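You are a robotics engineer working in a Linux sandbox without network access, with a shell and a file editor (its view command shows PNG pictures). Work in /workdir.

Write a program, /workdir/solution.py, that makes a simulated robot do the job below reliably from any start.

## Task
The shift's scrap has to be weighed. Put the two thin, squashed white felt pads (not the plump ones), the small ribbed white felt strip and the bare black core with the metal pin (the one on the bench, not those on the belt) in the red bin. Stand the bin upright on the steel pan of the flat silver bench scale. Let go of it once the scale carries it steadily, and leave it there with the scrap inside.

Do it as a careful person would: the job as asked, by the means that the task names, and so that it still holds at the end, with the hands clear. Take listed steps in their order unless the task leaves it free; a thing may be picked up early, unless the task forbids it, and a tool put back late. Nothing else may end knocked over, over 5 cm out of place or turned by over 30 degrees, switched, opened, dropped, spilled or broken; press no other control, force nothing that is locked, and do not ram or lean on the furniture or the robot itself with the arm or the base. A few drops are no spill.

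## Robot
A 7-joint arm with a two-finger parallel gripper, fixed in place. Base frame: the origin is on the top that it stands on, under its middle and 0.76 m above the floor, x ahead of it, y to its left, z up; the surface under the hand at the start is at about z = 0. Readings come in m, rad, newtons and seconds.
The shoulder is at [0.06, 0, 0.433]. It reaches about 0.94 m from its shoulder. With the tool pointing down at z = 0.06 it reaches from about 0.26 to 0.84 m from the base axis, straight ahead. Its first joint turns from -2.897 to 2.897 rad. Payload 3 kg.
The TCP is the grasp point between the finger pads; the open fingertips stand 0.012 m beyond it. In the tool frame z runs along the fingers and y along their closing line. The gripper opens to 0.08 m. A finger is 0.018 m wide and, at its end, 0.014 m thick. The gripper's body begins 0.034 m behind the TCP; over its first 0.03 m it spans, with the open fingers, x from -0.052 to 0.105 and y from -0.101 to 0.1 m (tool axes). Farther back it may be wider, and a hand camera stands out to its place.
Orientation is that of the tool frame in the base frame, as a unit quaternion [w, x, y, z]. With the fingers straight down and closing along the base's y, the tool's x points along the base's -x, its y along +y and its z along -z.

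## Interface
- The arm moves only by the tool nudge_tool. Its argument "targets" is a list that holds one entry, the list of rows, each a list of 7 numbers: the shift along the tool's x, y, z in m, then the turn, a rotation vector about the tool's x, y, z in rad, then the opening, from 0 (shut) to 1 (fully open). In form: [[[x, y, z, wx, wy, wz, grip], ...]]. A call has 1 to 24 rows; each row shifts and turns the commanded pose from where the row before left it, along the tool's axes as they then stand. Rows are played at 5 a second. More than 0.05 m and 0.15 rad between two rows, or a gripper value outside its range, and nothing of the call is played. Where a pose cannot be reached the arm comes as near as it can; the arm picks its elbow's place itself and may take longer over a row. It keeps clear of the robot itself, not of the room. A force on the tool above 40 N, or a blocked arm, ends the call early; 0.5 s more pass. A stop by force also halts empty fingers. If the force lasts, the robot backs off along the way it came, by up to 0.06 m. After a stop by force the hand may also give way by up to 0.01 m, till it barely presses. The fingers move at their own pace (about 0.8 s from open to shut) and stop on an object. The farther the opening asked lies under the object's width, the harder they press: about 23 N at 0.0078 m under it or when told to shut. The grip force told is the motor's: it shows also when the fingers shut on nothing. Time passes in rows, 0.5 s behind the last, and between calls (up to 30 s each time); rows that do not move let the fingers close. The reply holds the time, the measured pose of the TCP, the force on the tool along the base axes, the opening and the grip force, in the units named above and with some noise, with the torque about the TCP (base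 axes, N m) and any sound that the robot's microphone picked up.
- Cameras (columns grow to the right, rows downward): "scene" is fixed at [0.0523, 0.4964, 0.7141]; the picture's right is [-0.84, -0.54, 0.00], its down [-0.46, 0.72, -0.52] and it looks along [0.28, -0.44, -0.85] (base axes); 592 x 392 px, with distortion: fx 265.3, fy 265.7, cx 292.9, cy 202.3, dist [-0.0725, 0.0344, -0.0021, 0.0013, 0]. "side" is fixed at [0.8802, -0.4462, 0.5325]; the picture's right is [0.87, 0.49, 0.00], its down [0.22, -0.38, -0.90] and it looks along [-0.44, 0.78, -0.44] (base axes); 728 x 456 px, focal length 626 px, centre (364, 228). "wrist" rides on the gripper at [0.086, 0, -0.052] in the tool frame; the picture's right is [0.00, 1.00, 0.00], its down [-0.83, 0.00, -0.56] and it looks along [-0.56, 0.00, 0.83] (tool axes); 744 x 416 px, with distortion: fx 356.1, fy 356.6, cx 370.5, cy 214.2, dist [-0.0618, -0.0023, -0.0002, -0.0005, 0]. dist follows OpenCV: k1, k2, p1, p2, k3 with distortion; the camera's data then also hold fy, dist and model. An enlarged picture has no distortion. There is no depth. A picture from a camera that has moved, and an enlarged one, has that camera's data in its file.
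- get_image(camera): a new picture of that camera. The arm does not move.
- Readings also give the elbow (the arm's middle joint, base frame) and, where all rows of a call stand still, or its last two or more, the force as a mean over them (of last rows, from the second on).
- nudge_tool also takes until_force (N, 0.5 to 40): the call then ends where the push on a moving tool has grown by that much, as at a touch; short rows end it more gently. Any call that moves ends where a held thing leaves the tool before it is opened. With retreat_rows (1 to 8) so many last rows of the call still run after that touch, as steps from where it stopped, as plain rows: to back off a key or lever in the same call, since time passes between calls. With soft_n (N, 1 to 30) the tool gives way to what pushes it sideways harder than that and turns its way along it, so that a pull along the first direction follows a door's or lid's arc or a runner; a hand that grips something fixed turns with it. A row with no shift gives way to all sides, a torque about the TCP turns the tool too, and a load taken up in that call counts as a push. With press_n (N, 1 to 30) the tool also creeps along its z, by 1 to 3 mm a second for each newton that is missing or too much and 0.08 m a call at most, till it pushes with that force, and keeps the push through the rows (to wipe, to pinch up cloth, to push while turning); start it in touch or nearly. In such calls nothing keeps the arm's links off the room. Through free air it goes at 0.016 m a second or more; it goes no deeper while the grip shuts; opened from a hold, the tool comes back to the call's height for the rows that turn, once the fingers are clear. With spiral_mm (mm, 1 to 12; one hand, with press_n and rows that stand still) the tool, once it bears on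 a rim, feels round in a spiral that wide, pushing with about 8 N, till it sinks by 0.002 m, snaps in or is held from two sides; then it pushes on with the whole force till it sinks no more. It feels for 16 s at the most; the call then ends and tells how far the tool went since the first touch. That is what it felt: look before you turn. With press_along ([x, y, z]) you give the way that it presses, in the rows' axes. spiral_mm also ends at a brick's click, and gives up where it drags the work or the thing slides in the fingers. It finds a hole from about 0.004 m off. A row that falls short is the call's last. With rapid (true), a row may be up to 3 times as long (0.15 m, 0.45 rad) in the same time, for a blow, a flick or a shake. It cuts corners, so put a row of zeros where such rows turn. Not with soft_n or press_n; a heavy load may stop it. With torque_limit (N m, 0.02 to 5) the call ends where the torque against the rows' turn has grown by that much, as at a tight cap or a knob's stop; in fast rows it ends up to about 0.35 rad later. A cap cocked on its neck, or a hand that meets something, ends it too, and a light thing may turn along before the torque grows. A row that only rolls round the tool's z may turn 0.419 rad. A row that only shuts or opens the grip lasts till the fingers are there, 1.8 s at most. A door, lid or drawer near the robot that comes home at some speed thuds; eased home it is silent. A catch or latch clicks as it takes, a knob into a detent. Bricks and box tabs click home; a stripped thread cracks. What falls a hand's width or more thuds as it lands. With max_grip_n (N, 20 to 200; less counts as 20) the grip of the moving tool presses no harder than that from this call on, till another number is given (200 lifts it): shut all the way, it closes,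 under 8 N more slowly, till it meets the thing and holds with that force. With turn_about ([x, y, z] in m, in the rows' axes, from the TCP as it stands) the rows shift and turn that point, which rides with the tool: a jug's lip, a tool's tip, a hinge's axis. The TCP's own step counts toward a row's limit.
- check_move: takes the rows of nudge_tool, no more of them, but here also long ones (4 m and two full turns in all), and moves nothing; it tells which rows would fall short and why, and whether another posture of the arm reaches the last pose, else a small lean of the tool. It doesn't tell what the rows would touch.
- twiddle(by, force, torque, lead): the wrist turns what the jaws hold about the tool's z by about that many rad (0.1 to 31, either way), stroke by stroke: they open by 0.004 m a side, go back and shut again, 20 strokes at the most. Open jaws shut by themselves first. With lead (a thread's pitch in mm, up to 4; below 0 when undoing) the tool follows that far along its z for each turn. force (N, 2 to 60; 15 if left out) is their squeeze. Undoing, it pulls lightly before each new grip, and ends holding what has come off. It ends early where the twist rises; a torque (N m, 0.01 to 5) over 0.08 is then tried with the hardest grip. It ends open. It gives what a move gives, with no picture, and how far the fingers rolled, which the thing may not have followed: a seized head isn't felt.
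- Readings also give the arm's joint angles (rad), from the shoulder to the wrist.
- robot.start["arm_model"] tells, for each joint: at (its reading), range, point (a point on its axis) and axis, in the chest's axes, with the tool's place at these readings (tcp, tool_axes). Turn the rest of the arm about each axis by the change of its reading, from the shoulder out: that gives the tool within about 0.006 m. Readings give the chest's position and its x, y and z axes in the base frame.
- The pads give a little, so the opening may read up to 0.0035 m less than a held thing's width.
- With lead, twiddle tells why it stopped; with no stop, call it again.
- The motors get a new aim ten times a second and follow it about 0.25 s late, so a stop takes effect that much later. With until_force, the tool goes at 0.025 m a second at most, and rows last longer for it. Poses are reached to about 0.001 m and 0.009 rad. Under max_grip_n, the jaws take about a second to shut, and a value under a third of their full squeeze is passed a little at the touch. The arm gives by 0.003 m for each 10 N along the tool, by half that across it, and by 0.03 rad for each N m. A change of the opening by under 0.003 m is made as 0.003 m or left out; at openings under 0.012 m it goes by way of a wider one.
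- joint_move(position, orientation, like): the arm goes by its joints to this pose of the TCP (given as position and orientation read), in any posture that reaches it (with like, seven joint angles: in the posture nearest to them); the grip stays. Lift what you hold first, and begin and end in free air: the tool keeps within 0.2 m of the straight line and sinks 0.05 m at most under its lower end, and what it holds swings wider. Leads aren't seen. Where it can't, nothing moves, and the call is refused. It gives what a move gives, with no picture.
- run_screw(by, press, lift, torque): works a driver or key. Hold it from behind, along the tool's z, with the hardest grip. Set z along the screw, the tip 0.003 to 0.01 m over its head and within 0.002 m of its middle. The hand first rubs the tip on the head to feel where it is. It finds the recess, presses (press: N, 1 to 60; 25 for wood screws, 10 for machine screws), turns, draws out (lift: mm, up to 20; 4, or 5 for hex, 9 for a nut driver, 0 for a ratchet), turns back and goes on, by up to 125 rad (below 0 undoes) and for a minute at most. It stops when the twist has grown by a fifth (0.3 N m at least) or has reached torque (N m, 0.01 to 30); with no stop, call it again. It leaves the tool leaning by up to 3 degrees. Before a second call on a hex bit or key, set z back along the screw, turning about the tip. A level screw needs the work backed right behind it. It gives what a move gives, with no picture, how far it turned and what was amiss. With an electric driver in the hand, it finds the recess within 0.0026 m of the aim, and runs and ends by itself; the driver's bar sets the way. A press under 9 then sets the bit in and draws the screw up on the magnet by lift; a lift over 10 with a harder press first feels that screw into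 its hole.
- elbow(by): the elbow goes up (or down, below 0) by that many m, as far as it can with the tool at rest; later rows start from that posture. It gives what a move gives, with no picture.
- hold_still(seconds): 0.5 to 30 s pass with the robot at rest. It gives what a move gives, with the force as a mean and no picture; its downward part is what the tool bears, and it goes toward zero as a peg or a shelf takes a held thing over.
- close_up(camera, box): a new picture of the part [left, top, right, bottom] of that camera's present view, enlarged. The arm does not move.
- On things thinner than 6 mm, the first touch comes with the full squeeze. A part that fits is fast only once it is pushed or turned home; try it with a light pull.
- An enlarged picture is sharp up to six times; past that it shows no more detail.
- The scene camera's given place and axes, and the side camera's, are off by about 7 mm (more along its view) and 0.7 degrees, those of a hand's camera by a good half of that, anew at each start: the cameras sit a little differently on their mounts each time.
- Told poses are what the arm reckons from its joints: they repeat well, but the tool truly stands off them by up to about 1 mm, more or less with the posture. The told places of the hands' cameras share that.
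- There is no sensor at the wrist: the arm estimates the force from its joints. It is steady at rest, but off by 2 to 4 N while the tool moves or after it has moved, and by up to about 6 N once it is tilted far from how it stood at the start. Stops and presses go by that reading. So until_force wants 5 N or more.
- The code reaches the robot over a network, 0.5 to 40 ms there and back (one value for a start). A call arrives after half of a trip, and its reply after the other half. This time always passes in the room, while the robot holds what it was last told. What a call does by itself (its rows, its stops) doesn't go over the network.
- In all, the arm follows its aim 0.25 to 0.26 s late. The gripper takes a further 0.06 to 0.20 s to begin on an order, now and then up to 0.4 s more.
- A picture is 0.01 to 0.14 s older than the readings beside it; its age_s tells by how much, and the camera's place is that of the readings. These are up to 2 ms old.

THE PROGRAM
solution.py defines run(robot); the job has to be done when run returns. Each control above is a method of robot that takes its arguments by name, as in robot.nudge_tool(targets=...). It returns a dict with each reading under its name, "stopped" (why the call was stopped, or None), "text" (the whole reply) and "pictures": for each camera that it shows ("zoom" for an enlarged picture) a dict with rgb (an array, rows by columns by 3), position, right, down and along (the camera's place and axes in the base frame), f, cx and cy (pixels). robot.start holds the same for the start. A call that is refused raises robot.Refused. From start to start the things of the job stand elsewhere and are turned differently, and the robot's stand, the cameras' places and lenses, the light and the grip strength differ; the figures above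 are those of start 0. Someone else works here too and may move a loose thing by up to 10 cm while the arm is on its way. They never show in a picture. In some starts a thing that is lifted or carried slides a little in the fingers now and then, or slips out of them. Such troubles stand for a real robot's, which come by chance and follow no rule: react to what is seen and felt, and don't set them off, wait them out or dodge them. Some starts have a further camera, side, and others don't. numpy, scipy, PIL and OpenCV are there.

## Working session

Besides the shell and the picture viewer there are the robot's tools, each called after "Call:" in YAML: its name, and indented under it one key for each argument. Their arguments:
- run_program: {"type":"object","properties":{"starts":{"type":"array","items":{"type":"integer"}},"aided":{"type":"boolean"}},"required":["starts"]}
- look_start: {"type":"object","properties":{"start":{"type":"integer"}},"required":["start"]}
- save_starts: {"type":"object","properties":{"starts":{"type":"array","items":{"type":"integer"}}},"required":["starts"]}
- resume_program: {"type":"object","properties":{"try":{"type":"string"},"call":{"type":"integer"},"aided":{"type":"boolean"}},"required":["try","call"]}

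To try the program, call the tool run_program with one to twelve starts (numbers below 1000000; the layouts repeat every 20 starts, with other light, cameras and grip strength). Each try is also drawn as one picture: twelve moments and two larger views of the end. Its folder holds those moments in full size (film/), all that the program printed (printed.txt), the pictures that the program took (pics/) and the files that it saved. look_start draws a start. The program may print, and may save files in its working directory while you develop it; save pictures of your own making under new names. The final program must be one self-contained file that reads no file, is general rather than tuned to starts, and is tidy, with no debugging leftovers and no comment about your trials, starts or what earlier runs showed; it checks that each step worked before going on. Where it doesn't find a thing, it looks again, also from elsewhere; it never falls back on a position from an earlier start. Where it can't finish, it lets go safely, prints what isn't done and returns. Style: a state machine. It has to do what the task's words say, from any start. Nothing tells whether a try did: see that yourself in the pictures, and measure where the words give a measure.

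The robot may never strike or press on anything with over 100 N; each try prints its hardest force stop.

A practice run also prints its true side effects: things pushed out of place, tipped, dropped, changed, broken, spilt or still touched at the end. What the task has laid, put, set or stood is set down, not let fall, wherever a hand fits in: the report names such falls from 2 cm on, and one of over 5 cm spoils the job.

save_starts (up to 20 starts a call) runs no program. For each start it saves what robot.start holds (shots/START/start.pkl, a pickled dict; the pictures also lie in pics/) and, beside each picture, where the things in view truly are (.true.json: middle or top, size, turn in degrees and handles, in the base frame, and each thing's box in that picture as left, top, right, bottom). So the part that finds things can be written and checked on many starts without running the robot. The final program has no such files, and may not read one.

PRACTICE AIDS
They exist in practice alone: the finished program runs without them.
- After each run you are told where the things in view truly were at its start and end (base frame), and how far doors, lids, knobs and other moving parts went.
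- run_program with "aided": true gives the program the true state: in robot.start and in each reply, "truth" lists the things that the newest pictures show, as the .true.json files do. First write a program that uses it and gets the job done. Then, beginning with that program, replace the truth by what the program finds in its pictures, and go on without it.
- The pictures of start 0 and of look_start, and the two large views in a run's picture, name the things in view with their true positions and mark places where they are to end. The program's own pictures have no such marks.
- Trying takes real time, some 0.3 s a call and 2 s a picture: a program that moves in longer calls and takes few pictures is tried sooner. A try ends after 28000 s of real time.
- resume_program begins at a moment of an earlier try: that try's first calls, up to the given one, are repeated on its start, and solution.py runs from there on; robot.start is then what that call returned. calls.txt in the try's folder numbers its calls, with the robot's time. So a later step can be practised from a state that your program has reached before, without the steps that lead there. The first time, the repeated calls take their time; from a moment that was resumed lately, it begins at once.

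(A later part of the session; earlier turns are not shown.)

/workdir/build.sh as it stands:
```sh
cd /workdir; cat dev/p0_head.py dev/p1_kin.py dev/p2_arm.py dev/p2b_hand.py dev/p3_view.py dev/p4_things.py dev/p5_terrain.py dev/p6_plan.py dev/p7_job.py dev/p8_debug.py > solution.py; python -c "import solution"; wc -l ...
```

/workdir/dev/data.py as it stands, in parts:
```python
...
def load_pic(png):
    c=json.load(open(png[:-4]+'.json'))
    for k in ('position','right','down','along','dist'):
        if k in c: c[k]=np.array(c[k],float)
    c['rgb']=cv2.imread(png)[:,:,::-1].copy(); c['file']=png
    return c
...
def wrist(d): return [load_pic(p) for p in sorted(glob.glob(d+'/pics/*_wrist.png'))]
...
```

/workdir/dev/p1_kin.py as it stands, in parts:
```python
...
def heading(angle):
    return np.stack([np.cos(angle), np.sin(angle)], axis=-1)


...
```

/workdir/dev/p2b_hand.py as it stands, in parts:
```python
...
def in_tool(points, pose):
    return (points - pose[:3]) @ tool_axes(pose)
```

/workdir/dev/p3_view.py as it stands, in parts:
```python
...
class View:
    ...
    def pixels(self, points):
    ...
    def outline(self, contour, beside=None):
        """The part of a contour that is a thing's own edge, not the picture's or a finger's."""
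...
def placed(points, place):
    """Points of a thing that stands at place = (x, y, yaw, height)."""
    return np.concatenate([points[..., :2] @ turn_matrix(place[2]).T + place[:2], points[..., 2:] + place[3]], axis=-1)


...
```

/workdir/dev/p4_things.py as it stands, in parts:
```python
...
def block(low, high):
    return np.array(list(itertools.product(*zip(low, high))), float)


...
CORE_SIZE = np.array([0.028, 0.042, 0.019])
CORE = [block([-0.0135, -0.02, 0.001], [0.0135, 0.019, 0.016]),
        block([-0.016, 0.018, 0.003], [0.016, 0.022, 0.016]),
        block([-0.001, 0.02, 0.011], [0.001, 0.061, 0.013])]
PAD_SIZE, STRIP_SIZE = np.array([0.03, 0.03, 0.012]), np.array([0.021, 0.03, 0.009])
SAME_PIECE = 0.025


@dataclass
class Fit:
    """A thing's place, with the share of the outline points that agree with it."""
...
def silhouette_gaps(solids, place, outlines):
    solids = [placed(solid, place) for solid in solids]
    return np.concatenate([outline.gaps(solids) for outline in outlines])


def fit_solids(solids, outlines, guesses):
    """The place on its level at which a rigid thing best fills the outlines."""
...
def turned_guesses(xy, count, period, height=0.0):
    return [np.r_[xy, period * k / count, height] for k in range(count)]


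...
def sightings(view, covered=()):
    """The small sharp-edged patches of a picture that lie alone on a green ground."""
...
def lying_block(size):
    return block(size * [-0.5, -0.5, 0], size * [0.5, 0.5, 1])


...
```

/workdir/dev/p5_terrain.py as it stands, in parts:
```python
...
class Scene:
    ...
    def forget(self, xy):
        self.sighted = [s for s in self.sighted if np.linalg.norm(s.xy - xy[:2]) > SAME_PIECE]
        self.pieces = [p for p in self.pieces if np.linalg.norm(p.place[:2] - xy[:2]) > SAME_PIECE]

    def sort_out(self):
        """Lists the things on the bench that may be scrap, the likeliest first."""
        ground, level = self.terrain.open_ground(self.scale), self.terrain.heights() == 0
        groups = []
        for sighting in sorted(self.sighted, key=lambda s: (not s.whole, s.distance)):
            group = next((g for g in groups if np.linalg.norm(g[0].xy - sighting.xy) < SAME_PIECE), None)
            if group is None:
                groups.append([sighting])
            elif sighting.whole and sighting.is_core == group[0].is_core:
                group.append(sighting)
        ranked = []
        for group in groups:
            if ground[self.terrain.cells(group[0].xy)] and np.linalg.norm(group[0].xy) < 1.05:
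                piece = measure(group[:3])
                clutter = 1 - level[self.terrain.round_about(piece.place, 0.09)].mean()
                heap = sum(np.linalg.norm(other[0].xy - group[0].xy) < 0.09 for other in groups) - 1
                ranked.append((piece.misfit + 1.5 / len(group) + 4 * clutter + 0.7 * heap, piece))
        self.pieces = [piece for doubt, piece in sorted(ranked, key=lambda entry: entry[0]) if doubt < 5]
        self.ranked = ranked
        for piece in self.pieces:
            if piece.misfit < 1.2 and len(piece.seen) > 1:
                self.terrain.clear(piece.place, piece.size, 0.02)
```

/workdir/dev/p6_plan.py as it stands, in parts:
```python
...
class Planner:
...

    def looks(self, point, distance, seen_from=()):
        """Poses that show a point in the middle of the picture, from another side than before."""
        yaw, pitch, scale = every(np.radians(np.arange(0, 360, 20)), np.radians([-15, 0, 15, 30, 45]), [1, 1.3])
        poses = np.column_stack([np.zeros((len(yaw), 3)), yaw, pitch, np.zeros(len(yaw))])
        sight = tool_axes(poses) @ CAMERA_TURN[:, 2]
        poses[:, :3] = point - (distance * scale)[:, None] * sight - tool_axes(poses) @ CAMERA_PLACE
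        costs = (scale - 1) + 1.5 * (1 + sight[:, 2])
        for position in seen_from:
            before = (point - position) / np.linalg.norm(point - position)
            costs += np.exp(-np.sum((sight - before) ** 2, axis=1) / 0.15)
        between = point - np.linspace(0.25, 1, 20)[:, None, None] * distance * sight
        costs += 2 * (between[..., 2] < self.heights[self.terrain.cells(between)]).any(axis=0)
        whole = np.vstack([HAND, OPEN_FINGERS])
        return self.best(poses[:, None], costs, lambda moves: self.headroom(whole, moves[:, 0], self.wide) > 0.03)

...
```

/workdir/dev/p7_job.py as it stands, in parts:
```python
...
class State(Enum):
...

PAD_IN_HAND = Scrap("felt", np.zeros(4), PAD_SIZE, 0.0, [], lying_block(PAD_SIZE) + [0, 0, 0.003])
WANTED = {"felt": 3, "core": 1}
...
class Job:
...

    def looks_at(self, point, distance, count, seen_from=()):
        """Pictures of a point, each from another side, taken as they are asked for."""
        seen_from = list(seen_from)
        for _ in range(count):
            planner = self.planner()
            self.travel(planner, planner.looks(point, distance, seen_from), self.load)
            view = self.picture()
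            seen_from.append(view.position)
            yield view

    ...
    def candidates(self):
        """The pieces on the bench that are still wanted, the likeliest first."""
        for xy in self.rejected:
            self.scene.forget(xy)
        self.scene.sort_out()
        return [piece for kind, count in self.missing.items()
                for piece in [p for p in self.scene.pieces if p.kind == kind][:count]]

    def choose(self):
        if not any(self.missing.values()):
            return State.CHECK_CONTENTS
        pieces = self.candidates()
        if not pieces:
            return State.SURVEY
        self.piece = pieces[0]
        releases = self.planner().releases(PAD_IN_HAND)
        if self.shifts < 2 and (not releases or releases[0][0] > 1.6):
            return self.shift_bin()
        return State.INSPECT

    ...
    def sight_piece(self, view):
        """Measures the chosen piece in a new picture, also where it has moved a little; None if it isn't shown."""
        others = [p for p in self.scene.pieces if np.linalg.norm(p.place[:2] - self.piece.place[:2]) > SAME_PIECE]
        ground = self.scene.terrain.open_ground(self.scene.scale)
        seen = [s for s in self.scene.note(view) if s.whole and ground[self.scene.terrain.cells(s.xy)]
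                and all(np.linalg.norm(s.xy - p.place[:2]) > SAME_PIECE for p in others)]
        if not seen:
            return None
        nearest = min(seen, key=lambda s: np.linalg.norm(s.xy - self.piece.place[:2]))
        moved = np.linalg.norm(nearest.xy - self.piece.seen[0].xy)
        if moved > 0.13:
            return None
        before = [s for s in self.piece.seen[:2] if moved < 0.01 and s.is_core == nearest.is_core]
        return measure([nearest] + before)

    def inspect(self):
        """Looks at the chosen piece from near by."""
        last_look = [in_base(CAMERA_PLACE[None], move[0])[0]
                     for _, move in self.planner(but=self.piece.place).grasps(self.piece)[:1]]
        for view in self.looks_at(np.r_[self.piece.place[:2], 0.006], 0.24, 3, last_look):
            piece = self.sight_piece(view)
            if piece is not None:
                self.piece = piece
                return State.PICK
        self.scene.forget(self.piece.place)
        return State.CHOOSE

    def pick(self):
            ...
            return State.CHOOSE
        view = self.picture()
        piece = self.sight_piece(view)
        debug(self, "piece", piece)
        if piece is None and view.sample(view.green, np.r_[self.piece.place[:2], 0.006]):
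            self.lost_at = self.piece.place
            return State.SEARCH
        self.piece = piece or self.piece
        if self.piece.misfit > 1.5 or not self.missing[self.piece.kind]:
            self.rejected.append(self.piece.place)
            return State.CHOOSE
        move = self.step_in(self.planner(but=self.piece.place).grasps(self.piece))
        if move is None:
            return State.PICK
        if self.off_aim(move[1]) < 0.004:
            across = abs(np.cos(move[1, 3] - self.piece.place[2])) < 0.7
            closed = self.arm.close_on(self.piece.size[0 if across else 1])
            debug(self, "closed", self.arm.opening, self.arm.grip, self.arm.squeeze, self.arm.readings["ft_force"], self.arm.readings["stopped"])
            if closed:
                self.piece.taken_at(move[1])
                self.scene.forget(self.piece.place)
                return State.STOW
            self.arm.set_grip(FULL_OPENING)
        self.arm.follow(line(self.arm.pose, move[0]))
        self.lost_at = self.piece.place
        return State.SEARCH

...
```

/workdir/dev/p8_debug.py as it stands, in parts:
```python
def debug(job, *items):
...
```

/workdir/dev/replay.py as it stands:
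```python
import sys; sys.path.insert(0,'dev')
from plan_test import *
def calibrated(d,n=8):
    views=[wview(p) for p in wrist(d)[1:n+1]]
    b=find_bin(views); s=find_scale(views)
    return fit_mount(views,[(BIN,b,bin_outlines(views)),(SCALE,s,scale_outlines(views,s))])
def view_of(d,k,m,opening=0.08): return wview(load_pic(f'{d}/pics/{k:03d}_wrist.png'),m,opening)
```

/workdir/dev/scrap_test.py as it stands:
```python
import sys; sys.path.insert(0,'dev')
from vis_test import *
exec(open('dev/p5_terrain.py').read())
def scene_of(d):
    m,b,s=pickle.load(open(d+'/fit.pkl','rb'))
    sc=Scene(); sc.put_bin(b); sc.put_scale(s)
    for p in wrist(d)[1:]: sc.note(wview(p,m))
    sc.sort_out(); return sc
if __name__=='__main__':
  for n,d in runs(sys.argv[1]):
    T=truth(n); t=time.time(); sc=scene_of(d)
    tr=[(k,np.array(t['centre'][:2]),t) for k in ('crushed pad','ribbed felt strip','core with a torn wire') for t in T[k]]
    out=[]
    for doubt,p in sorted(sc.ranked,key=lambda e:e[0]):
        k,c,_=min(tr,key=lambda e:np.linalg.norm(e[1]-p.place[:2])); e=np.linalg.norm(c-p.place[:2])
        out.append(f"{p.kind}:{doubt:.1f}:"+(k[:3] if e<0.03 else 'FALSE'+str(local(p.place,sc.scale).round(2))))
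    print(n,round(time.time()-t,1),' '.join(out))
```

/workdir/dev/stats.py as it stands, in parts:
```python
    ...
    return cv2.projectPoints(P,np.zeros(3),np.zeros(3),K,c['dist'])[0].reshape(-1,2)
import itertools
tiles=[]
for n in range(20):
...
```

```bash
cd /workdir; cat > /tmp/t.py <<'E'
import sys; sys.path.insert(0,'dev')
from replay import *
def pillow(size,p):
    a=np.arange(16)*np.pi/8; c,s=np.cos(a),np.sin(a)
    x=np.sign(c)*np.abs(c)**(2/p)*size[0]/2; z=(1+np.sign(s)*np.abs(s)**(2/p))*size[2]/2
    return np.vstack([np.column_stack([x,0*x+y*size[1]/2,z]) for y in (-1,1)])
def fit(seen,p):
    ps=[s.distance/356 for s in seen]
    def mis(v):
        sh=np.r_[0,0,v[6:]].reshape(-1,2); parts=[(v[3:6]-[0.028,0.028,0.013])/[0.02,0.02,0.02],v[6:]/0.0015]
        for s,px,d in zip(seen,ps,sh):
            g=silhouette_gaps([pillow(v[3:6],p)],np.r_[v[:2]+d,v[2],0],[s.outline])-0.5*px
            parts.append(g/(px+0.0003)*np.sqrt(40/len(g)))
        return np.concatenate(parts)
    r=min((least_squares(mis,np.r_[seen[0].xy,y,0.028,0.028,0.012,np.zeros(2*len(seen)-2)],loss='soft_l1',x_scale=np.r_[.002,.002,.1,np.full(2*len(seen)+1,.002)],max_nfev=25) for y in np.arange(4)*np.pi/4),key=lambda r:r.cost)
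    return f"{(r.x[3:6]*1000).round(1)} c{r.cost:.1f} {r.x[:2].round(4)}"
ims=[]
for d,pairs in (('runs/008_start52',None),('runs/006_start40',[(24,27,(.816,.338)),(48,52,(.689,.359)),(74,78,(.558,.601))])):
    m=calibrated(d)
    if pairs is None:
        ks=[int(p['file'][-13:-10]) for p in wrist(d)[9:]]; pairs=[(ks[0],ks[1],(-.095,-.346)),(ks[2],ks[3],(-.033,-.288)),(ks[4],ks[5],(-.042,-.335))]
    for a,b,xy in pairs:
        seen=[]
        for k in (b,a):
            v=view_of(d,k,m); S=[s for s in sightings(v) if np.linalg.norm(s.xy-xy)<0.02]; seen+=S
            u=v.pixels(np.r_[xy,0.007]).astype(int); ims.append(cv2.resize(load_pic(f'{d}/pics/{k:03d}_wrist.png')['rgb'][u[1]-70:u[1]+70,u[0]-70:u[0]+70,::-1],None,fx=2,fy=2))
        print(xy,[(s.whole,s.is_core) for s in seen])
        if seen:
          for p in (2.5,3.5,20): print('   ',p,fit(seen,p),'| single',fit(seen[:1],p)[:24])
cv2.imwrite('/tmp/m.png',np.vstack([np.hstack(ims[:6]),np.hstack(ims[6:])]))
E
python /tmp/t.py
```

```text
(-0.095, -0.346) [(np.True_, np.False_), (np.True_, np.False_)]
    2.5 [30.6 29.5 22.1] c5.6 [-0.0953 -0.3442] | single [32.2 30.3 18.7] c3.1 [-
    3.5 [30.6 30.1 18.1] c5.4 [-0.0953 -0.3455] | single [30.5 30.4 18.1] c3.1 [-
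    20 [30.4 31.2 11.6] c8.4 [-0.0953 -0.3476] | single [31.2 25.8 16.1] c2.9 [-
(-0.033, -0.288) [(np.True_, np.False_), (np.True_, np.False_)]
    2.5 [30.5 28.7 23.4] c3.5 [-0.0321 -0.2876] | single [30.8 28.7 22.9] c1.3 [-
    3.5 [30.1 29.1 20.1] c3.0 [-0.0327 -0.2878] | single [29.6 28.9 21.6] c1.2 [-
    20 [28.6 29.8 15.7] c3.4 [-0.0335 -0.288 ] | single [29.8 26.3 18.3] c1.2 [-
(-0.042, -0.335) [(np.True_, np.False_), (np.True_, np.False_)]
    2.5 [30.9 29.2 21.3] c5.0 [-0.0439 -0.3336] | single [31.7 29.2 20.6] c2.5 [-
    3.5 [30.8 29.8 18.3] c4.4 [-0.0429 -0.3347] | single [30.1 29.8 18.9] c2.5 [-
    20 [30.1 31.1 13. ] c11.3 [-0.0411 -0.3366] | single [31.7 25.8 15.4] c3.0 [-
(0.816, 0.338) [(np.True_, np.False_), (np.True_, np.False_)]
    2.5 [27.8 29.6 14.8] c2.4 [0.8166 0.3374] | single [27.4 28.7 19.6] c1.0 [0
    3.5 [27.8 29.6 14.6] c2.5 [0.8166 0.3374] | single [26.9 28.3 21.2] c1.1 [0
    20 [30.  26.7 13.8] c2.7 [0.817  0.3373] | single [26.5 29.  16.7] c1.4 [0
(0.689, 0.359) [(np.True_, np.False_), (np.True_, np.False_)]
    2.5 [31.  28.9 15.4] c4.0 [0.6897 0.3583] | single [31.3 29.1 14.8] c1.7 [0
    3.5 [31.1 29.4 12.2] c4.2 [0.6887 0.3583] | single [30.  29.2 14.1] c1.6 [0
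    20 [30.9 30.3  7.3] c6.2 [0.6871 0.3583] | single [30.  26.8 11.7] c1.7 [0
(0.558, 0.601) [(np.True_, np.False_), (np.True_, np.False_)]
    2.5 [21.1 28.8 15.9] c6.2 [0.5559 0.5994] | single [23.4 29.1 12.9] c1.5 [0
    3.5 [21.1 29.2 13.3] c4.4 [0.5568 0.6003] | single [22.1 29.2 12.2] c1.4 [0
    20 [20.9 30.   8.7] c3.3 [0.5582 0.6018] | single [30.  18.3 10.6] c1.3 [0
```

View /tmp/m.png

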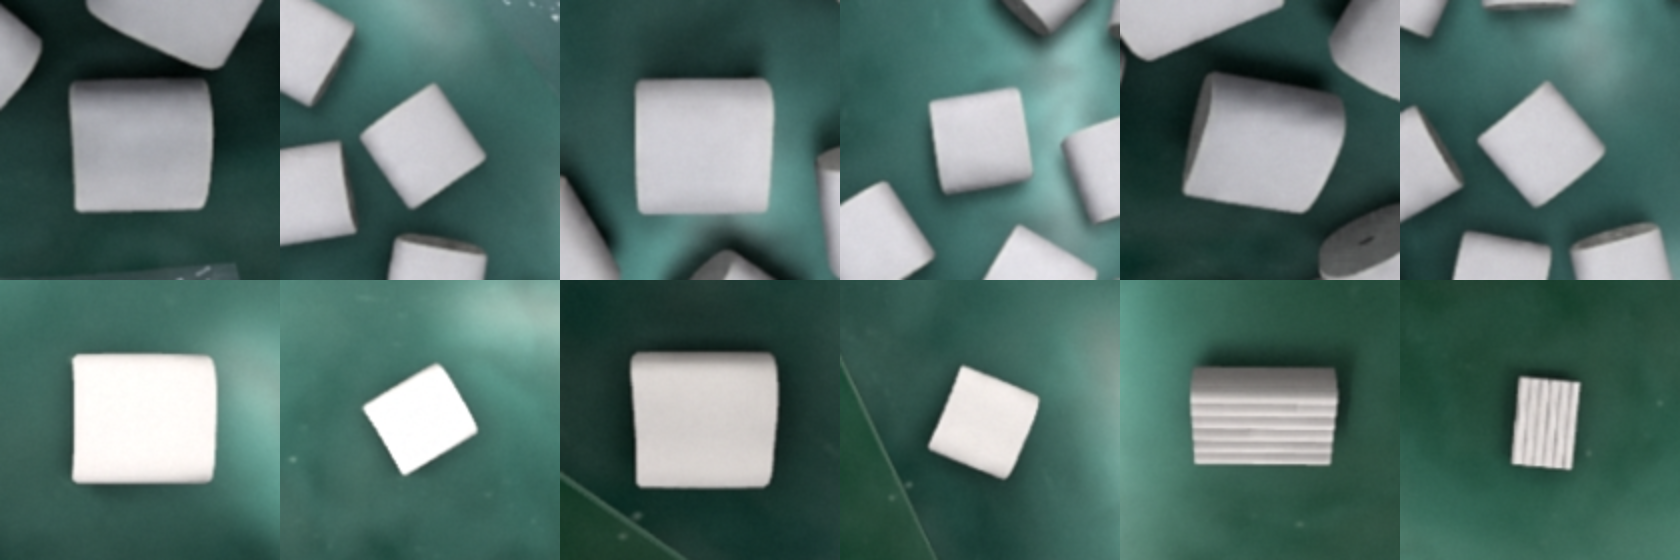

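```bash
cd /workdir; python - <<'E'
import sys; sys.path.insert(0,'dev'); from sub import sub
sub('p0_head','import itertools\nfrom dataclasses import dataclass, field','import functools\nimport itertools\nfrom dataclasses import dataclass, replace')
p='dev/p4_things.py'; s=open(p).read()
i=s.index("@dataclass\nclass Scrap")
s=s[:i]+'''@dataclass(frozen=True)
class Scrap:
    """A piece as it lies, with its size along its own axes; `held` are its points in the tool's axes once it is taken."""
    kind: str
    place: np.ndarray
    size: np.ndarray
    misfit: float
    seen: tuple = ()
    held: np.ndarray = None

    @property
    def plump(self):
        return self.kind == "felt" and self.size.min() > THICKEST_SCRAP

    def taken_at(self, pose):
        """The piece in the fingers, once they have closed on it at this pose."""
        solids = CORE if self.kind == "core" else [block(self.size * [-0.5, -0.5, 0], self.size * [0.5, 0.5, 1])]
        points = in_tool(placed(np.vstack(solids), self.place), pose)
        return replace(self, held=points - [0, points[:8, 1].mean(), 0])


def pillow(size):
    """A lying felt pad: flat at its two ends, rounded along its sides."""
    rim = heading(np.arange(12) * np.pi / 6)
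    x, z = (np.sign(rim) * np.abs(rim) ** 0.57).T
    return np.vstack([np.column_stack([x, np.full(12, end), z + 1]) for end in (-1, 1)]) * size / 2


def measure_core(seen):
    fit = fit_solids(CORE, [seen[0].outline], turned_guesses(seen[0].xy, 8, 2 * np.pi))
    gaps = silhouette_gaps(CORE, fit.place, [seen[0].outline])
    return Scrap("core", fit.place, CORE_SIZE, np.abs(gaps).mean() / 0.003, seen)


def measure_felt(seen):
    """Fits a pillow to the outlines; the first one tells its place."""
    pixel_sizes = [s.distance / s.outline.view.focal[0] for s in seen]

    def misfit(values):
        shifts = np.r_[0, 0, values[6:]].reshape(-1, 2)
        parts = [(values[3:6] - PAD_SIZE) / [0.02, 0.02, 0.008], values[6:] / 0.002]
        for sighting, pixel, shift in zip(seen, pixel_sizes, shifts):
            place = np.r_[values[:2] + shift, values[2], 0]
            gaps = silhouette_gaps([pillow(values[3:6])], place, [sighting.outline]) - 0.5 * pixel
            parts.append(gaps / (pixel + 0.0003) * np.sqrt(30 / len(gaps)))
        return np.concatenate(parts)

    guesses = [np.r_[seen[0].xy, yaw, PAD_SIZE, np.zeros(2 * len(seen) - 2)] for yaw in np.arange(4) * np.pi / 4]
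    scales = np.r_[0.002, 0.002, 0.1, np.full(2 * len(seen) + 1, 0.002)]
    best = min((least_squares(misfit, guess, loss="soft_l1", x_scale=scales, max_nfev=20) for guess in guesses),
               key=lambda result: result.cost)
    size = np.abs(best.x[3:6])
    off_size = min(np.linalg.norm(np.sort(size) - np.sort(wanted)) for wanted in (PAD_SIZE, STRIP_SIZE))
    return Scrap("felt", np.r_[best.x[:3], 0], size, off_size / 0.007, seen)


@functools.cache
def measure(*seen):
    """The piece that these sightings show, the nearest one first."""
    return measure_core(seen) if seen[0].is_core else measure_felt(seen)
'''
s=s.replace("@dataclass\nclass Sighting","@dataclass(eq=False)\nclass Sighting").replace("np.array([0.021, 0.03, 0.009])\nSAME_PIECE = 0.025","np.array([0.021, 0.03, 0.01])\nTHICKEST_SCRAP, SAME_PIECE = 0.0162, 0.025")
open(p,'w').write(s)
sub('p5_terrain','measure(group[:3])','measure(*group[:3])')
sub('p6_plan','def looks(self, point, distance, seen_from=()):','def looks(self, point, distance, slant, seen_from):',
'"""Poses that show a point in the middle of the picture, from another side than before."""','"""Poses that show a point in the middle of the picture, at about that slant and from a new side."""',
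'costs = (scale - 1) + 1.5 * (1 + sight[:, 2])','costs = (scale - 1) + 0.8 * (np.arccos(-sight[:, 2]) - slant) ** 2')
sub('p7_job','PAD_SIZE, 0.0, [], lying_block(PAD_SIZE) + [0, 0, 0.003])','PAD_SIZE, 0.0).taken_at(np.array([0, 0, 0.015, 0, 0, 0]))',
'def looks_at(self, point, distance, count, seen_from=()):','def looks_at(self, point, distance, count, slant=0.0, seen_from=()):',
'planner.looks(point, distance, seen_from)','planner.looks(point, distance, slant, seen_from)',
'0.24, 3, last_look)','0.22, 3, 1.0, last_look)','return measure([nearest] + before)','return measure(nearest, *before)',
'self.piece.taken_at(move[1])','self.piece = self.piece.taken_at(move[1])',
'if self.piece.misfit > 1.5 or not','if self.piece.misfit > 1.5 or self.piece.plump or not',
'''                self.piece = piece
                return State.PICK''','''                self.piece = piece
                debug(self, "inspected", piece)
                return State.PICK''')
sub('p7_job','''        for xy in self.rejected:
            self.scene.forget(xy)
''','''        for place in self.rejected:
            if sum(np.linalg.norm(other[:2] - place[:2]) < SAME_PIECE for other in self.rejected) > 1:
                self.scene.forget(place)
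''')
E
sed -i 's/,0,\[\])/,0)/g' dev/plan_test.py; python dev/scrap_test.py '00[45]_*' | cut -c1-150; sh build.sh
```

```text
21 4.1 felt:1.0:cru core:1.3:cor felt:1.4:rib felt:1.9:cru core:4.7:FALSE[-0.46  0.13] felt:42.2:FALSE[ 0.32 -0.47] felt:68.3:FALSE[-0.16 -0.49]
26 4.6 felt:0.9:cru core:1.0:cor felt:1.0:rib felt:1.1:cru
27 3.9 felt:1.0:rib core:1.1:cor felt:1.2:cru felt:1.6:cru
32 2.2 felt:1.0:cru felt:1.1:cru core:1.3:cor felt:1.3:rib
38 2.6 felt:0.9:cru felt:1.2:cru felt:1.2:rib core:1.5:cor felt:3.9:FALSE[0.44 0.26]
39 2.2 felt:1.1:rib felt:1.3:cru core:1.3:cor felt:2.6:cru
22 3.1 felt:1.0:rib felt:1.1:cru core:1.3:cor felt:1.4:cru felt:4.3:FALSE[-0.51 -0.18] felt:8.5:FALSE[-0.47  0.02] felt:9.8:FALSE[-0.43 -0.18]
28 1.9 felt:0.9:cru felt:1.1:cru felt:1.1:rib core:1.6:cor felt:15.6:FALSE[-0.35  0.26]
31 2.2 felt:1.0:rib felt:1.2:cru core:1.2:cor felt:1.3:cru felt:13.8:FALSE[-0.07 -0.47] felt:48.6:FALSE[-0.29 -0.49]
33 2.0 felt:0.9:rib felt:1.2:cru core:1.2:cor felt:2.2:cru
1492 solution.py
```

Call:
run_program:
  starts: [60,58,46]

```text
start 60: the program ran to its end; ended at 581 s after 475 calls; force stops 0; side effects: none; picture: runs/009_start60/film.png
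truly, at the start (base frame, m): crushed pad middle [0.816, 0.338, 0.006], turned -10.0 degrees; reject bin middle [0.322, 0.265, 0.043], turned -153.0 degrees; crushed pad middle [0.689, 0.359, 0.006], turned -2.0 degrees; ribbed felt strip middle [0.558, 0.601, 0.005], turned -135.0 degrees; core with a torn wire middle [0.552, 0.481, 0.009], turned -135.0 degrees; bench scale pan top [0.614, 0.164, 0.018], turned -135.0 degrees; bench scale tare button middle [0.501, 0.199, 0.019], slid to -0.0 (shut 0.0, open 0.002)
truly, at the end (base frame, m): crushed pad middle [0.61, 0.238, 0.027], turned -35.0 degrees; reject bin middle [0.608, 0.163, 0.061], turned 135.0 degrees; crushed pad middle [0.548, 0.129, 0.027], turned -5.0 degrees; ribbed felt strip middle [0.643, 0.207, 0.026], turned 114.0 degrees; core with a torn wire middle [0.576, 0.141, 0.03], turned -117.0 degrees; bench scale pan top [0.614, 0.164, 0.018], turned -135.0 degrees; bench scale middle [0.601, 0.177, 0.009], turned -135.0 degrees; bench scale tare button middle [0.501, 0.199, 0.019], slid to -0.0 (shut 0.0, open 0.002); wick sleeve middle [0.472, 0.015, 0.005], turned -133.0 degrees; wick sleeve middle [0.469, 0.012, 0.005], turned -133.0 degrees; wick sleeve middle [0.431, 0.044, 0.009], turned -112.0 degrees; wick sleeve middle [0.512, -0.02, 0.005], turned -132.0 degrees; wick sleeve middle [0.463, 0.006, 0.009], turned -155.0 degrees; wick sleeve middle [0.441, 0.027, 0.009], turned -74.0 degrees; wick sleeve middle [0.487, -0.014, 0.009], turned -57.0 degrees; wick sleeve middle [0.445, 0.023, 0.008], turned -72.0 degrees
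truly, parts that move: bench scale tare button slides from 0 (shut) to 2 (open) mm: -0 at the start, -0 to -0 on the way, -0 at the end; test key slides from 0 (shut) to 5 (open) mm: -0 at the start, -0 to -0 on the way, -0 at the end; tester power switch turns from 0 (shut) to 90 (open) degrees: 90 at the start, 90 to 90 on the way, 90 at the end; emergency stop slides from 0 (shut) to 9 (open) mm: -0 at the start, -0 to -0 on the way, -0 at the end; call lamp switch turns from 0 (shut) to 90 (open) degrees: 0 at the start, 0 to 0 on the way, 0 at the end; bench lamp switch turns from 0 (shut) to 90 (open) degrees: 90 at the start, 90 to 90 on the way, 90 at the end

start 58: the program ran to its end; ended at 353 s after 473 calls; force stops 0; side effects: pad was pushed out of place; scale was pushed out of place; reject bin is still touched; picture: runs/009_start58/film.png
truly, at the start (base frame, m): crushed pad middle [0.337, -0.816, 0.006], turned -100.0 degrees; reject bin middle [0.202, -0.261, 0.043], turned 134.0 degrees; crushed pad middle [0.359, -0.689, 0.006], turned -92.0 degrees; ribbed felt strip middle [0.601, -0.559, 0.005], turned 135.0 degrees; core with a torn wire middle [0.481, -0.552, 0.009], turned 135.0 degrees; bench scale pan top [0.164, -0.614, 0.018], turned 135.0 degrees; wick sleeve middle [-0.032, -0.378, 0.016], turned -117.0 degrees; wick sleeve middle [-0.031, -0.436, 0.014], turned -61.0 degrees; wick sleeve middle [-0.032, -0.442, 0.014], turned -67.0 degrees; wick sleeve middle [-0.035, -0.422, 0.012], turned -58.0 degrees; wick sleeve middle [-0.036, -0.384, 0.013], turned -115.0 degrees; wick sleeve middle [-0.028, -0.382, 0.013], turned 71.0 degrees; wick sleeve middle [-0.031, -0.456, 0.013], turned -165.0 degrees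; wick sleeve middle [-0.038, -0.462, 0.013], turned 165.0 degrees; wick sleeve middle [-0.048, -0.458, 0.012], turned 159.0 degrees; wick sleeve middle [-0.03, -0.406, 0.011], turned 125.0 degrees
truly, at the end (base frame, m): crushed pad middle [0.337, -0.816, 0.006], turned -100.0 degrees; reject bin middle [0.079, -0.817, 0.061], turned -134.0 degrees; crushed pad middle [0.118, -0.852, 0.027], turned 58.0 degrees; ribbed felt strip middle [0.029, -0.817, 0.025], turned -114.0 degrees; core with a torn wire middle [0.034, -0.799, 0.031], turned -47.0 degrees; bench scale pan top [0.109, -0.853, 0.018], turned 151.0 degrees; bench scale tare button middle [0.112, -0.735, 0.017], slid to 0.002 (shut 0.0, open 0.002); bench scale middle [0.118, -0.837, 0.009], turned 151.0 degrees; reservoir pad middle [0.075, -0.883, 0.03], turned -165.0 degrees; vaporiser core middle [-0.019, -0.858, 0.006], turned -131.0 degrees; finished core middle [0.063, -0.976, 0.006], turned 18.0 degrees; fitted pad middle [0.068, -0.991, 0.007], turned 18.0 degrees; sleeve tray middle [-0.117, -0.467, 0.021], turned 140.0 degrees
truly, parts that move: bench scale tare button slides from 0 (shut) to 2 (open) mm: -0 at the start, -0 to 2 on the way, 2 at the end; test key slides from 0 (shut) to 5 (open) mm: -0 at the start, -0 to -0 on the way, -0 at the end; tester power switch turns from 0 (shut) to 90 (open) degrees: 90 at the start, 90 to 90 on the way, 90 at the end; emergency stop slides from 0 (shut) to 9 (open) mm: -0 at the start, -0 to -0 on the way, -0 at the end; call lamp switch turns from 0 (shut) to 90 (open) degrees: 0 at the start, 0 to 0 on the way, 0 at the end
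Not done

start 46: the program ran to its end; ended at 344 s after 702 calls; force stops 0; side effects: none; picture: runs/009_start46/film.png
truly, at the start (base frame, m): crushed pad middle [0.389, -0.334, 0.006], turned 35.0 degrees; reject bin middle [-0.01, -0.845, 0.043], turned 148.0 degrees; crushed pad middle [0.283, -0.409, 0.006], turned 43.0 degrees; ribbed felt strip middle [0.02, -0.33, 0.005], turned -90.0 degrees; core with a torn wire middle [0.1, -0.42, 0.009], turned -90.0 degrees; bench scale pan top [0.368, -0.6, 0.018], turned -90.0 degrees
truly, at the end (base frame, m): crushed pad middle [-0.003, -0.593, 0.009], turned -92.0 degrees; reject bin middle [0.015, -0.643, 0.043], turned 149.0 degrees; crushed pad middle [-0.005, -0.686, 0.009], turned -4.0 degrees; ribbed felt strip middle [0.042, -0.598, 0.008], turned -141.0 degrees; core with a torn wire middle [0.093, -0.522, 0.009], turned -62.0 degrees; bench scale pan top [0.368, -0.6, 0.018], turned -90.0 degrees; bench scale middle [0.35, -0.6, 0.009], turned -90.0 degrees; bench scale tare button middle [0.264, -0.655, 0.019], slid to -0.0 (shut 0.0, open 0.002); tester power switch middle [0.223, -0.147, 0.05], turned to 90.0 degrees (shut 0.0, open 90.0); test key middle [0.169, -0.147, 0.05], slid to -0.0 (shut 0.0, open 0.005); wick sleeve middle [0.325, -0.821, 0.009], turned -41.0 degrees; wick sleeve middle [0.348, -0.819, 0.008], turned -27.0 degrees; wick sleeve middle [0.331, -0.826, 0.012], turned -34.0 degrees; wick sleeve middle [0.337, -0.825, 0.013], turned -37.0 degrees; finished core middle [0.662, -0.428, 0.006], turned 177.0 degrees; fitted pad middle [0.663, -0.412, 0.007], turned 177.0 degrees
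truly, parts that move: tester power switch turns from 0 (shut) to 90 (open) degrees: 90 at the start, 90 to 90 on the way, 90 at the end; test key slides from 0 (shut) to 5 (open) mm: -0 at the start, -0 to -0 on the way, -0 at the end; call lamp switch turns from 0 (shut) to 90 (open) degrees: 0 at the start, 0 to 0 on the way, 0 at the end; bench scale tare button slides from 0 (shut) to 2 (open) mm: -0 at the start, -0 to -0 on the way, -0 at the end; emergency stop slides from 0 (shut) to 9 (open) mm: -0 at the start, -0 to -0 on the way, -0 at the end; bench lamp switch turns from 0 (shut) to 90 (open) degrees: 90 at the start, 90 to 90 on the way, 90 at the end; counter zero key slides from 0 (shut) to 5 (open) mm: -0 at the start, -0 to -0 on the way, -0 at the end; belt speed dial turns from 0 (shut) to 140 (open) degrees: 70 at the start, 70 to 70 on the way, 70 at the end
Not done
```

```bash
cd /workdir; cat > lg.sh <<'E'
# usage: lg.sh rundir from to
sed -n "${2:-1},${3:-999}p" /workdir/runs/$1/log.txt | sed -E 's/   at \[[^]]*\] q \[[^]]*\] open [0-9.]*//; s/ +/ /g; s/0\.([0-9])/.\1/g' | cut -c1-${4:-170}
E
sh lg.sh 009_start60 1 200 | grep -n -E "inspected|piece|closed|release|scale|final|down" | head -36; echo; sh lg.sh 009_start58 1 30; grep -n -E "CARRY|scale|stopped" runs/009_start58/log.txt | head -8 | cut -c1-250
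```

```text
4: 27.5 inspected felt [.558 .602 .786] size [21.494 26.959 9.948] misfit .44 n3
7: 3.9 piece felt [.558 .601 .789] size [23.02 28.894 9.098] misfit .35 n3
8: 39.0 closed .0199 .0179 8.4000 (1.1000 -1.8000 1.5000) None
11: 49.4 release ((.5282 [[ .304 .306 .155 6.408 .175 -.349] [ .304 .306 .035 6.408 .175 -.349]])) [ .304 .305 .035 .129 .177 -.347] 8.1000 None
14: 59.2 inspected felt [.689 .358 3.111] size [3.271 26.102 12.545] misfit .56 n3
17: 62.6 piece felt [.689 .359 3.113] size [31.01 27.655 12.129] misfit .37 n3
18: 7.7 closed .0218 .0200 7.2000 (-.3000 .1000 1.4000) None
21: 82.1 release ((.5266 [[ .341 .224 .155 3.263 .175 -.349] [ .341 .224 .035 3.263 .175 -.349]])) [ .342 .223 .034 -3.017 .172 -.348] 6.6000 None
26: 104.0 inspected felt [ .816 .338 -.184] size [26.906 29.663 13.177] misfit .48 n1
29: 108.4 piece felt [.816 .337 2.967] size [27.339 29.462 12.871] misfit .41 n2
30: 115.7 closed .0206 .0185 9.6000 (.2000 -.2000 -.7000) None
33: 126.6 release ((.6154 [[ .266 .284 .155 .647 .175 -.384] [ .266 .284 .039 .647 .175 -.384]])) [ .268 .283 .038 .644 .17 -.384] 9.6000 None
36: 135.4 inspected core [.568 .474 .881] size [28. 42. 19.] misfit 1.05 n3
39: 139.2 piece core [.561 .47 .756] size [28. 42. 19.] misfit .35 n3
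40: 145.7 closed .0252 .0210 18.2000 (-.3000 -.7000 -.8000) None
43: 156.5 release ((1.0726 [[.344 .225 .155 .82 .175 .349] [.344 .225 .036 .82 .175 .349]])) [.346 .224 .035 .823 .173 .348] 17.8000 None
50: 179.2 closed .0039
52: 183.2 scale [.601 .177 3.926 0. ] None
55: 19.8 down [ .002 -.001 -0. -.004 -.002 -.001] (.5000 -1.9000 -2.8000)
56: 192.3 down [ .002 -.001 0. .003 -.001 .002] (.8000 -2.0000 -2.8000)
64: 212.5 closed .0039
66: 216.3 scale [.601 .177 3.926 0. ] None
69: 223.8 down [ .001 -.001 .002 -.001 -.004 .002] (.2000 -.2000 -1.2000)
70: 225.4 down [ .001 -.001 .002 -.001 -.004 .002] (.3000 -.2000 -1.2000)
78: 247.3 closed .0039
80: 251.2 scale [.601 .177 3.927 0. ] None
83: 258.9 down [ 0. 0. -0. .004 .004 0. ] (.5000 -1.2000 -3.2000)
84: 26.4 down [ 0. 0. -0. .004 .004 0. ] (.7000 -1.0000 -2.7000)
92: 283.9 closed .0039
94: 287.7 scale [.601 .176 3.925 0. ] None
97: 295.4 down [-.001 -0. 0. .006 -.001 -.003] (1.7000 -1.0000 -2.2000)
98: 296.9 down [-.001 -0. 0. .006 -.001 -.003] (1.0000 -.7000 -2.2000)
106: 32.3 closed .0039
108: 324.2 scale [.601 .176 3.927 0. ] None
111: 332.0 down [-.001 0. 0. -.004 0. 0. ] (-.3000 -.7000 -2.2000)
112: 333.5 down [-.001 .001 0. -.002 0. 0. ] (-.1000 -2.0000 -1.3000)

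 .0 SURVEY 
 17.9 CHOOSE 
 17.9 INSPECT 
 27.5 inspected felt [ .6 -.561 2.375] size [22.786 28.526 11.026] misfit .36 n3
 27.5 PICK 
 27.5 grasps ((.5677 [[ .59 -.551 .095 5.516 -.175 0. ] [ .6 -.561 .016 5.516 -.175 0. ]]))
 31.5 piece felt [ .6 -.56 2.362] size [23.154 29.562 1.696] misfit .33 n3
 39.2 closed .0205 .0186 7.8000 (-1.5000 2.9000 .2000) None
 39.2 STOW 
 43.5 bin [ .2 -.261 2.336 0. ]
 5.1 release ((.6230 [[ .233 -.231 .155 5.128 .175 -.349] [ .233 -.231 .036 5.128 .175 -.349]])) [ .233 -.232 .035 -1.15 .173 -.35 ] 7.6000 None
 53.7 CHOOSE 
 53.7 INSPECT 
 59.6 inspected felt [ .356 -.69 1.52 ] size [27.282 28.282 16.339] misfit .77 n3
 59.6 PICK 
 59.6 grasps ((.2934 [[ .356 -.69 .095 4.662 0. 0. ] [ .356 -.69 .015 4.662 0. 0. ]]))
 61.6 piece felt [ .357 -.691 1.528] size [3.172 28.924 14.137] misfit .34 n3
 69.3 closed .0200 .0179 8.5000 (-.6000 1.4000 -2.5000) None
 69.3 STOW 
 73.4 bin [ .201 -.26 2.335 0. ]
 8.0 release ((.8116 [[ .175 -.293 .155 5.913 .175 .314] [ .175 -.293 .035 5.913 .175 .314]])) [ .175 -.293 .034 -.366 .18 .316] 8.6000 None
 83.8 CHOOSE 
 83.8 INSPECT 
 88.8 inspected core [ .472 -.573 5.663] size [28. 42. 19.] misfit .70 n1
 88.8 PICK 
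 88.8 grasps ((.3562 [[ .472 -.573 .095 1.376 0. 0. ] [ .472 -.573 .015 1.376 0. 0. ]]))
 92.9 piece core [ .467 -.564 5.46 ] size [28. 42. 19.] misfit .30 n2
 99.8 closed .0251 .0210 23.1000 (-1.4000 .8000 -1.3000) None
 99.8 STOW 
 103.7 bin [ .199 -.261 2.336 0. ]
282: 262.1 CARRY_BIN   at [ 0.25  -0.314  0.068  7.047  0.     0.   ] q [-1.033  0.527  0.002  2.702 -0.012 -0.087 -1.78 ] open 0.0040 
283: 265.9 scale [ 0.175 -0.603  2.356  0.   ] None
284: 265.9 CARRY_BIN   at [ 0.139 -0.639  0.106  5.498  0.     0.   ] q [-1.194  0.822 -0.26   1.78   0.342  0.585 -0.876] open 0.0037 
296: 296.9 CARRY_BIN   at [ 0.249 -0.313  0.068  0.766  0.     0.   ] q [-1.059  0.531 -0.075  2.686 -0.478 -0.084 -1.417] open 0.0040 
297: 300.9 scale [ 0.175 -0.603  2.358  0.   ] None
298: 300.9 CARRY_BIN   at [ 0.139 -0.638  0.106 -0.784  0.     0.   ] q [-1.388  0.796 -0.058  1.794  0.072  0.553 -0.714] open 0.0037 
310: 349.2 CARRY_BIN   at [ 0.251 -0.307  0.068 -2.374  0.     0.   ] q [-1.002  0.531  0.065  2.702  0.354 -0.098  1.072] open 0.0040 
```

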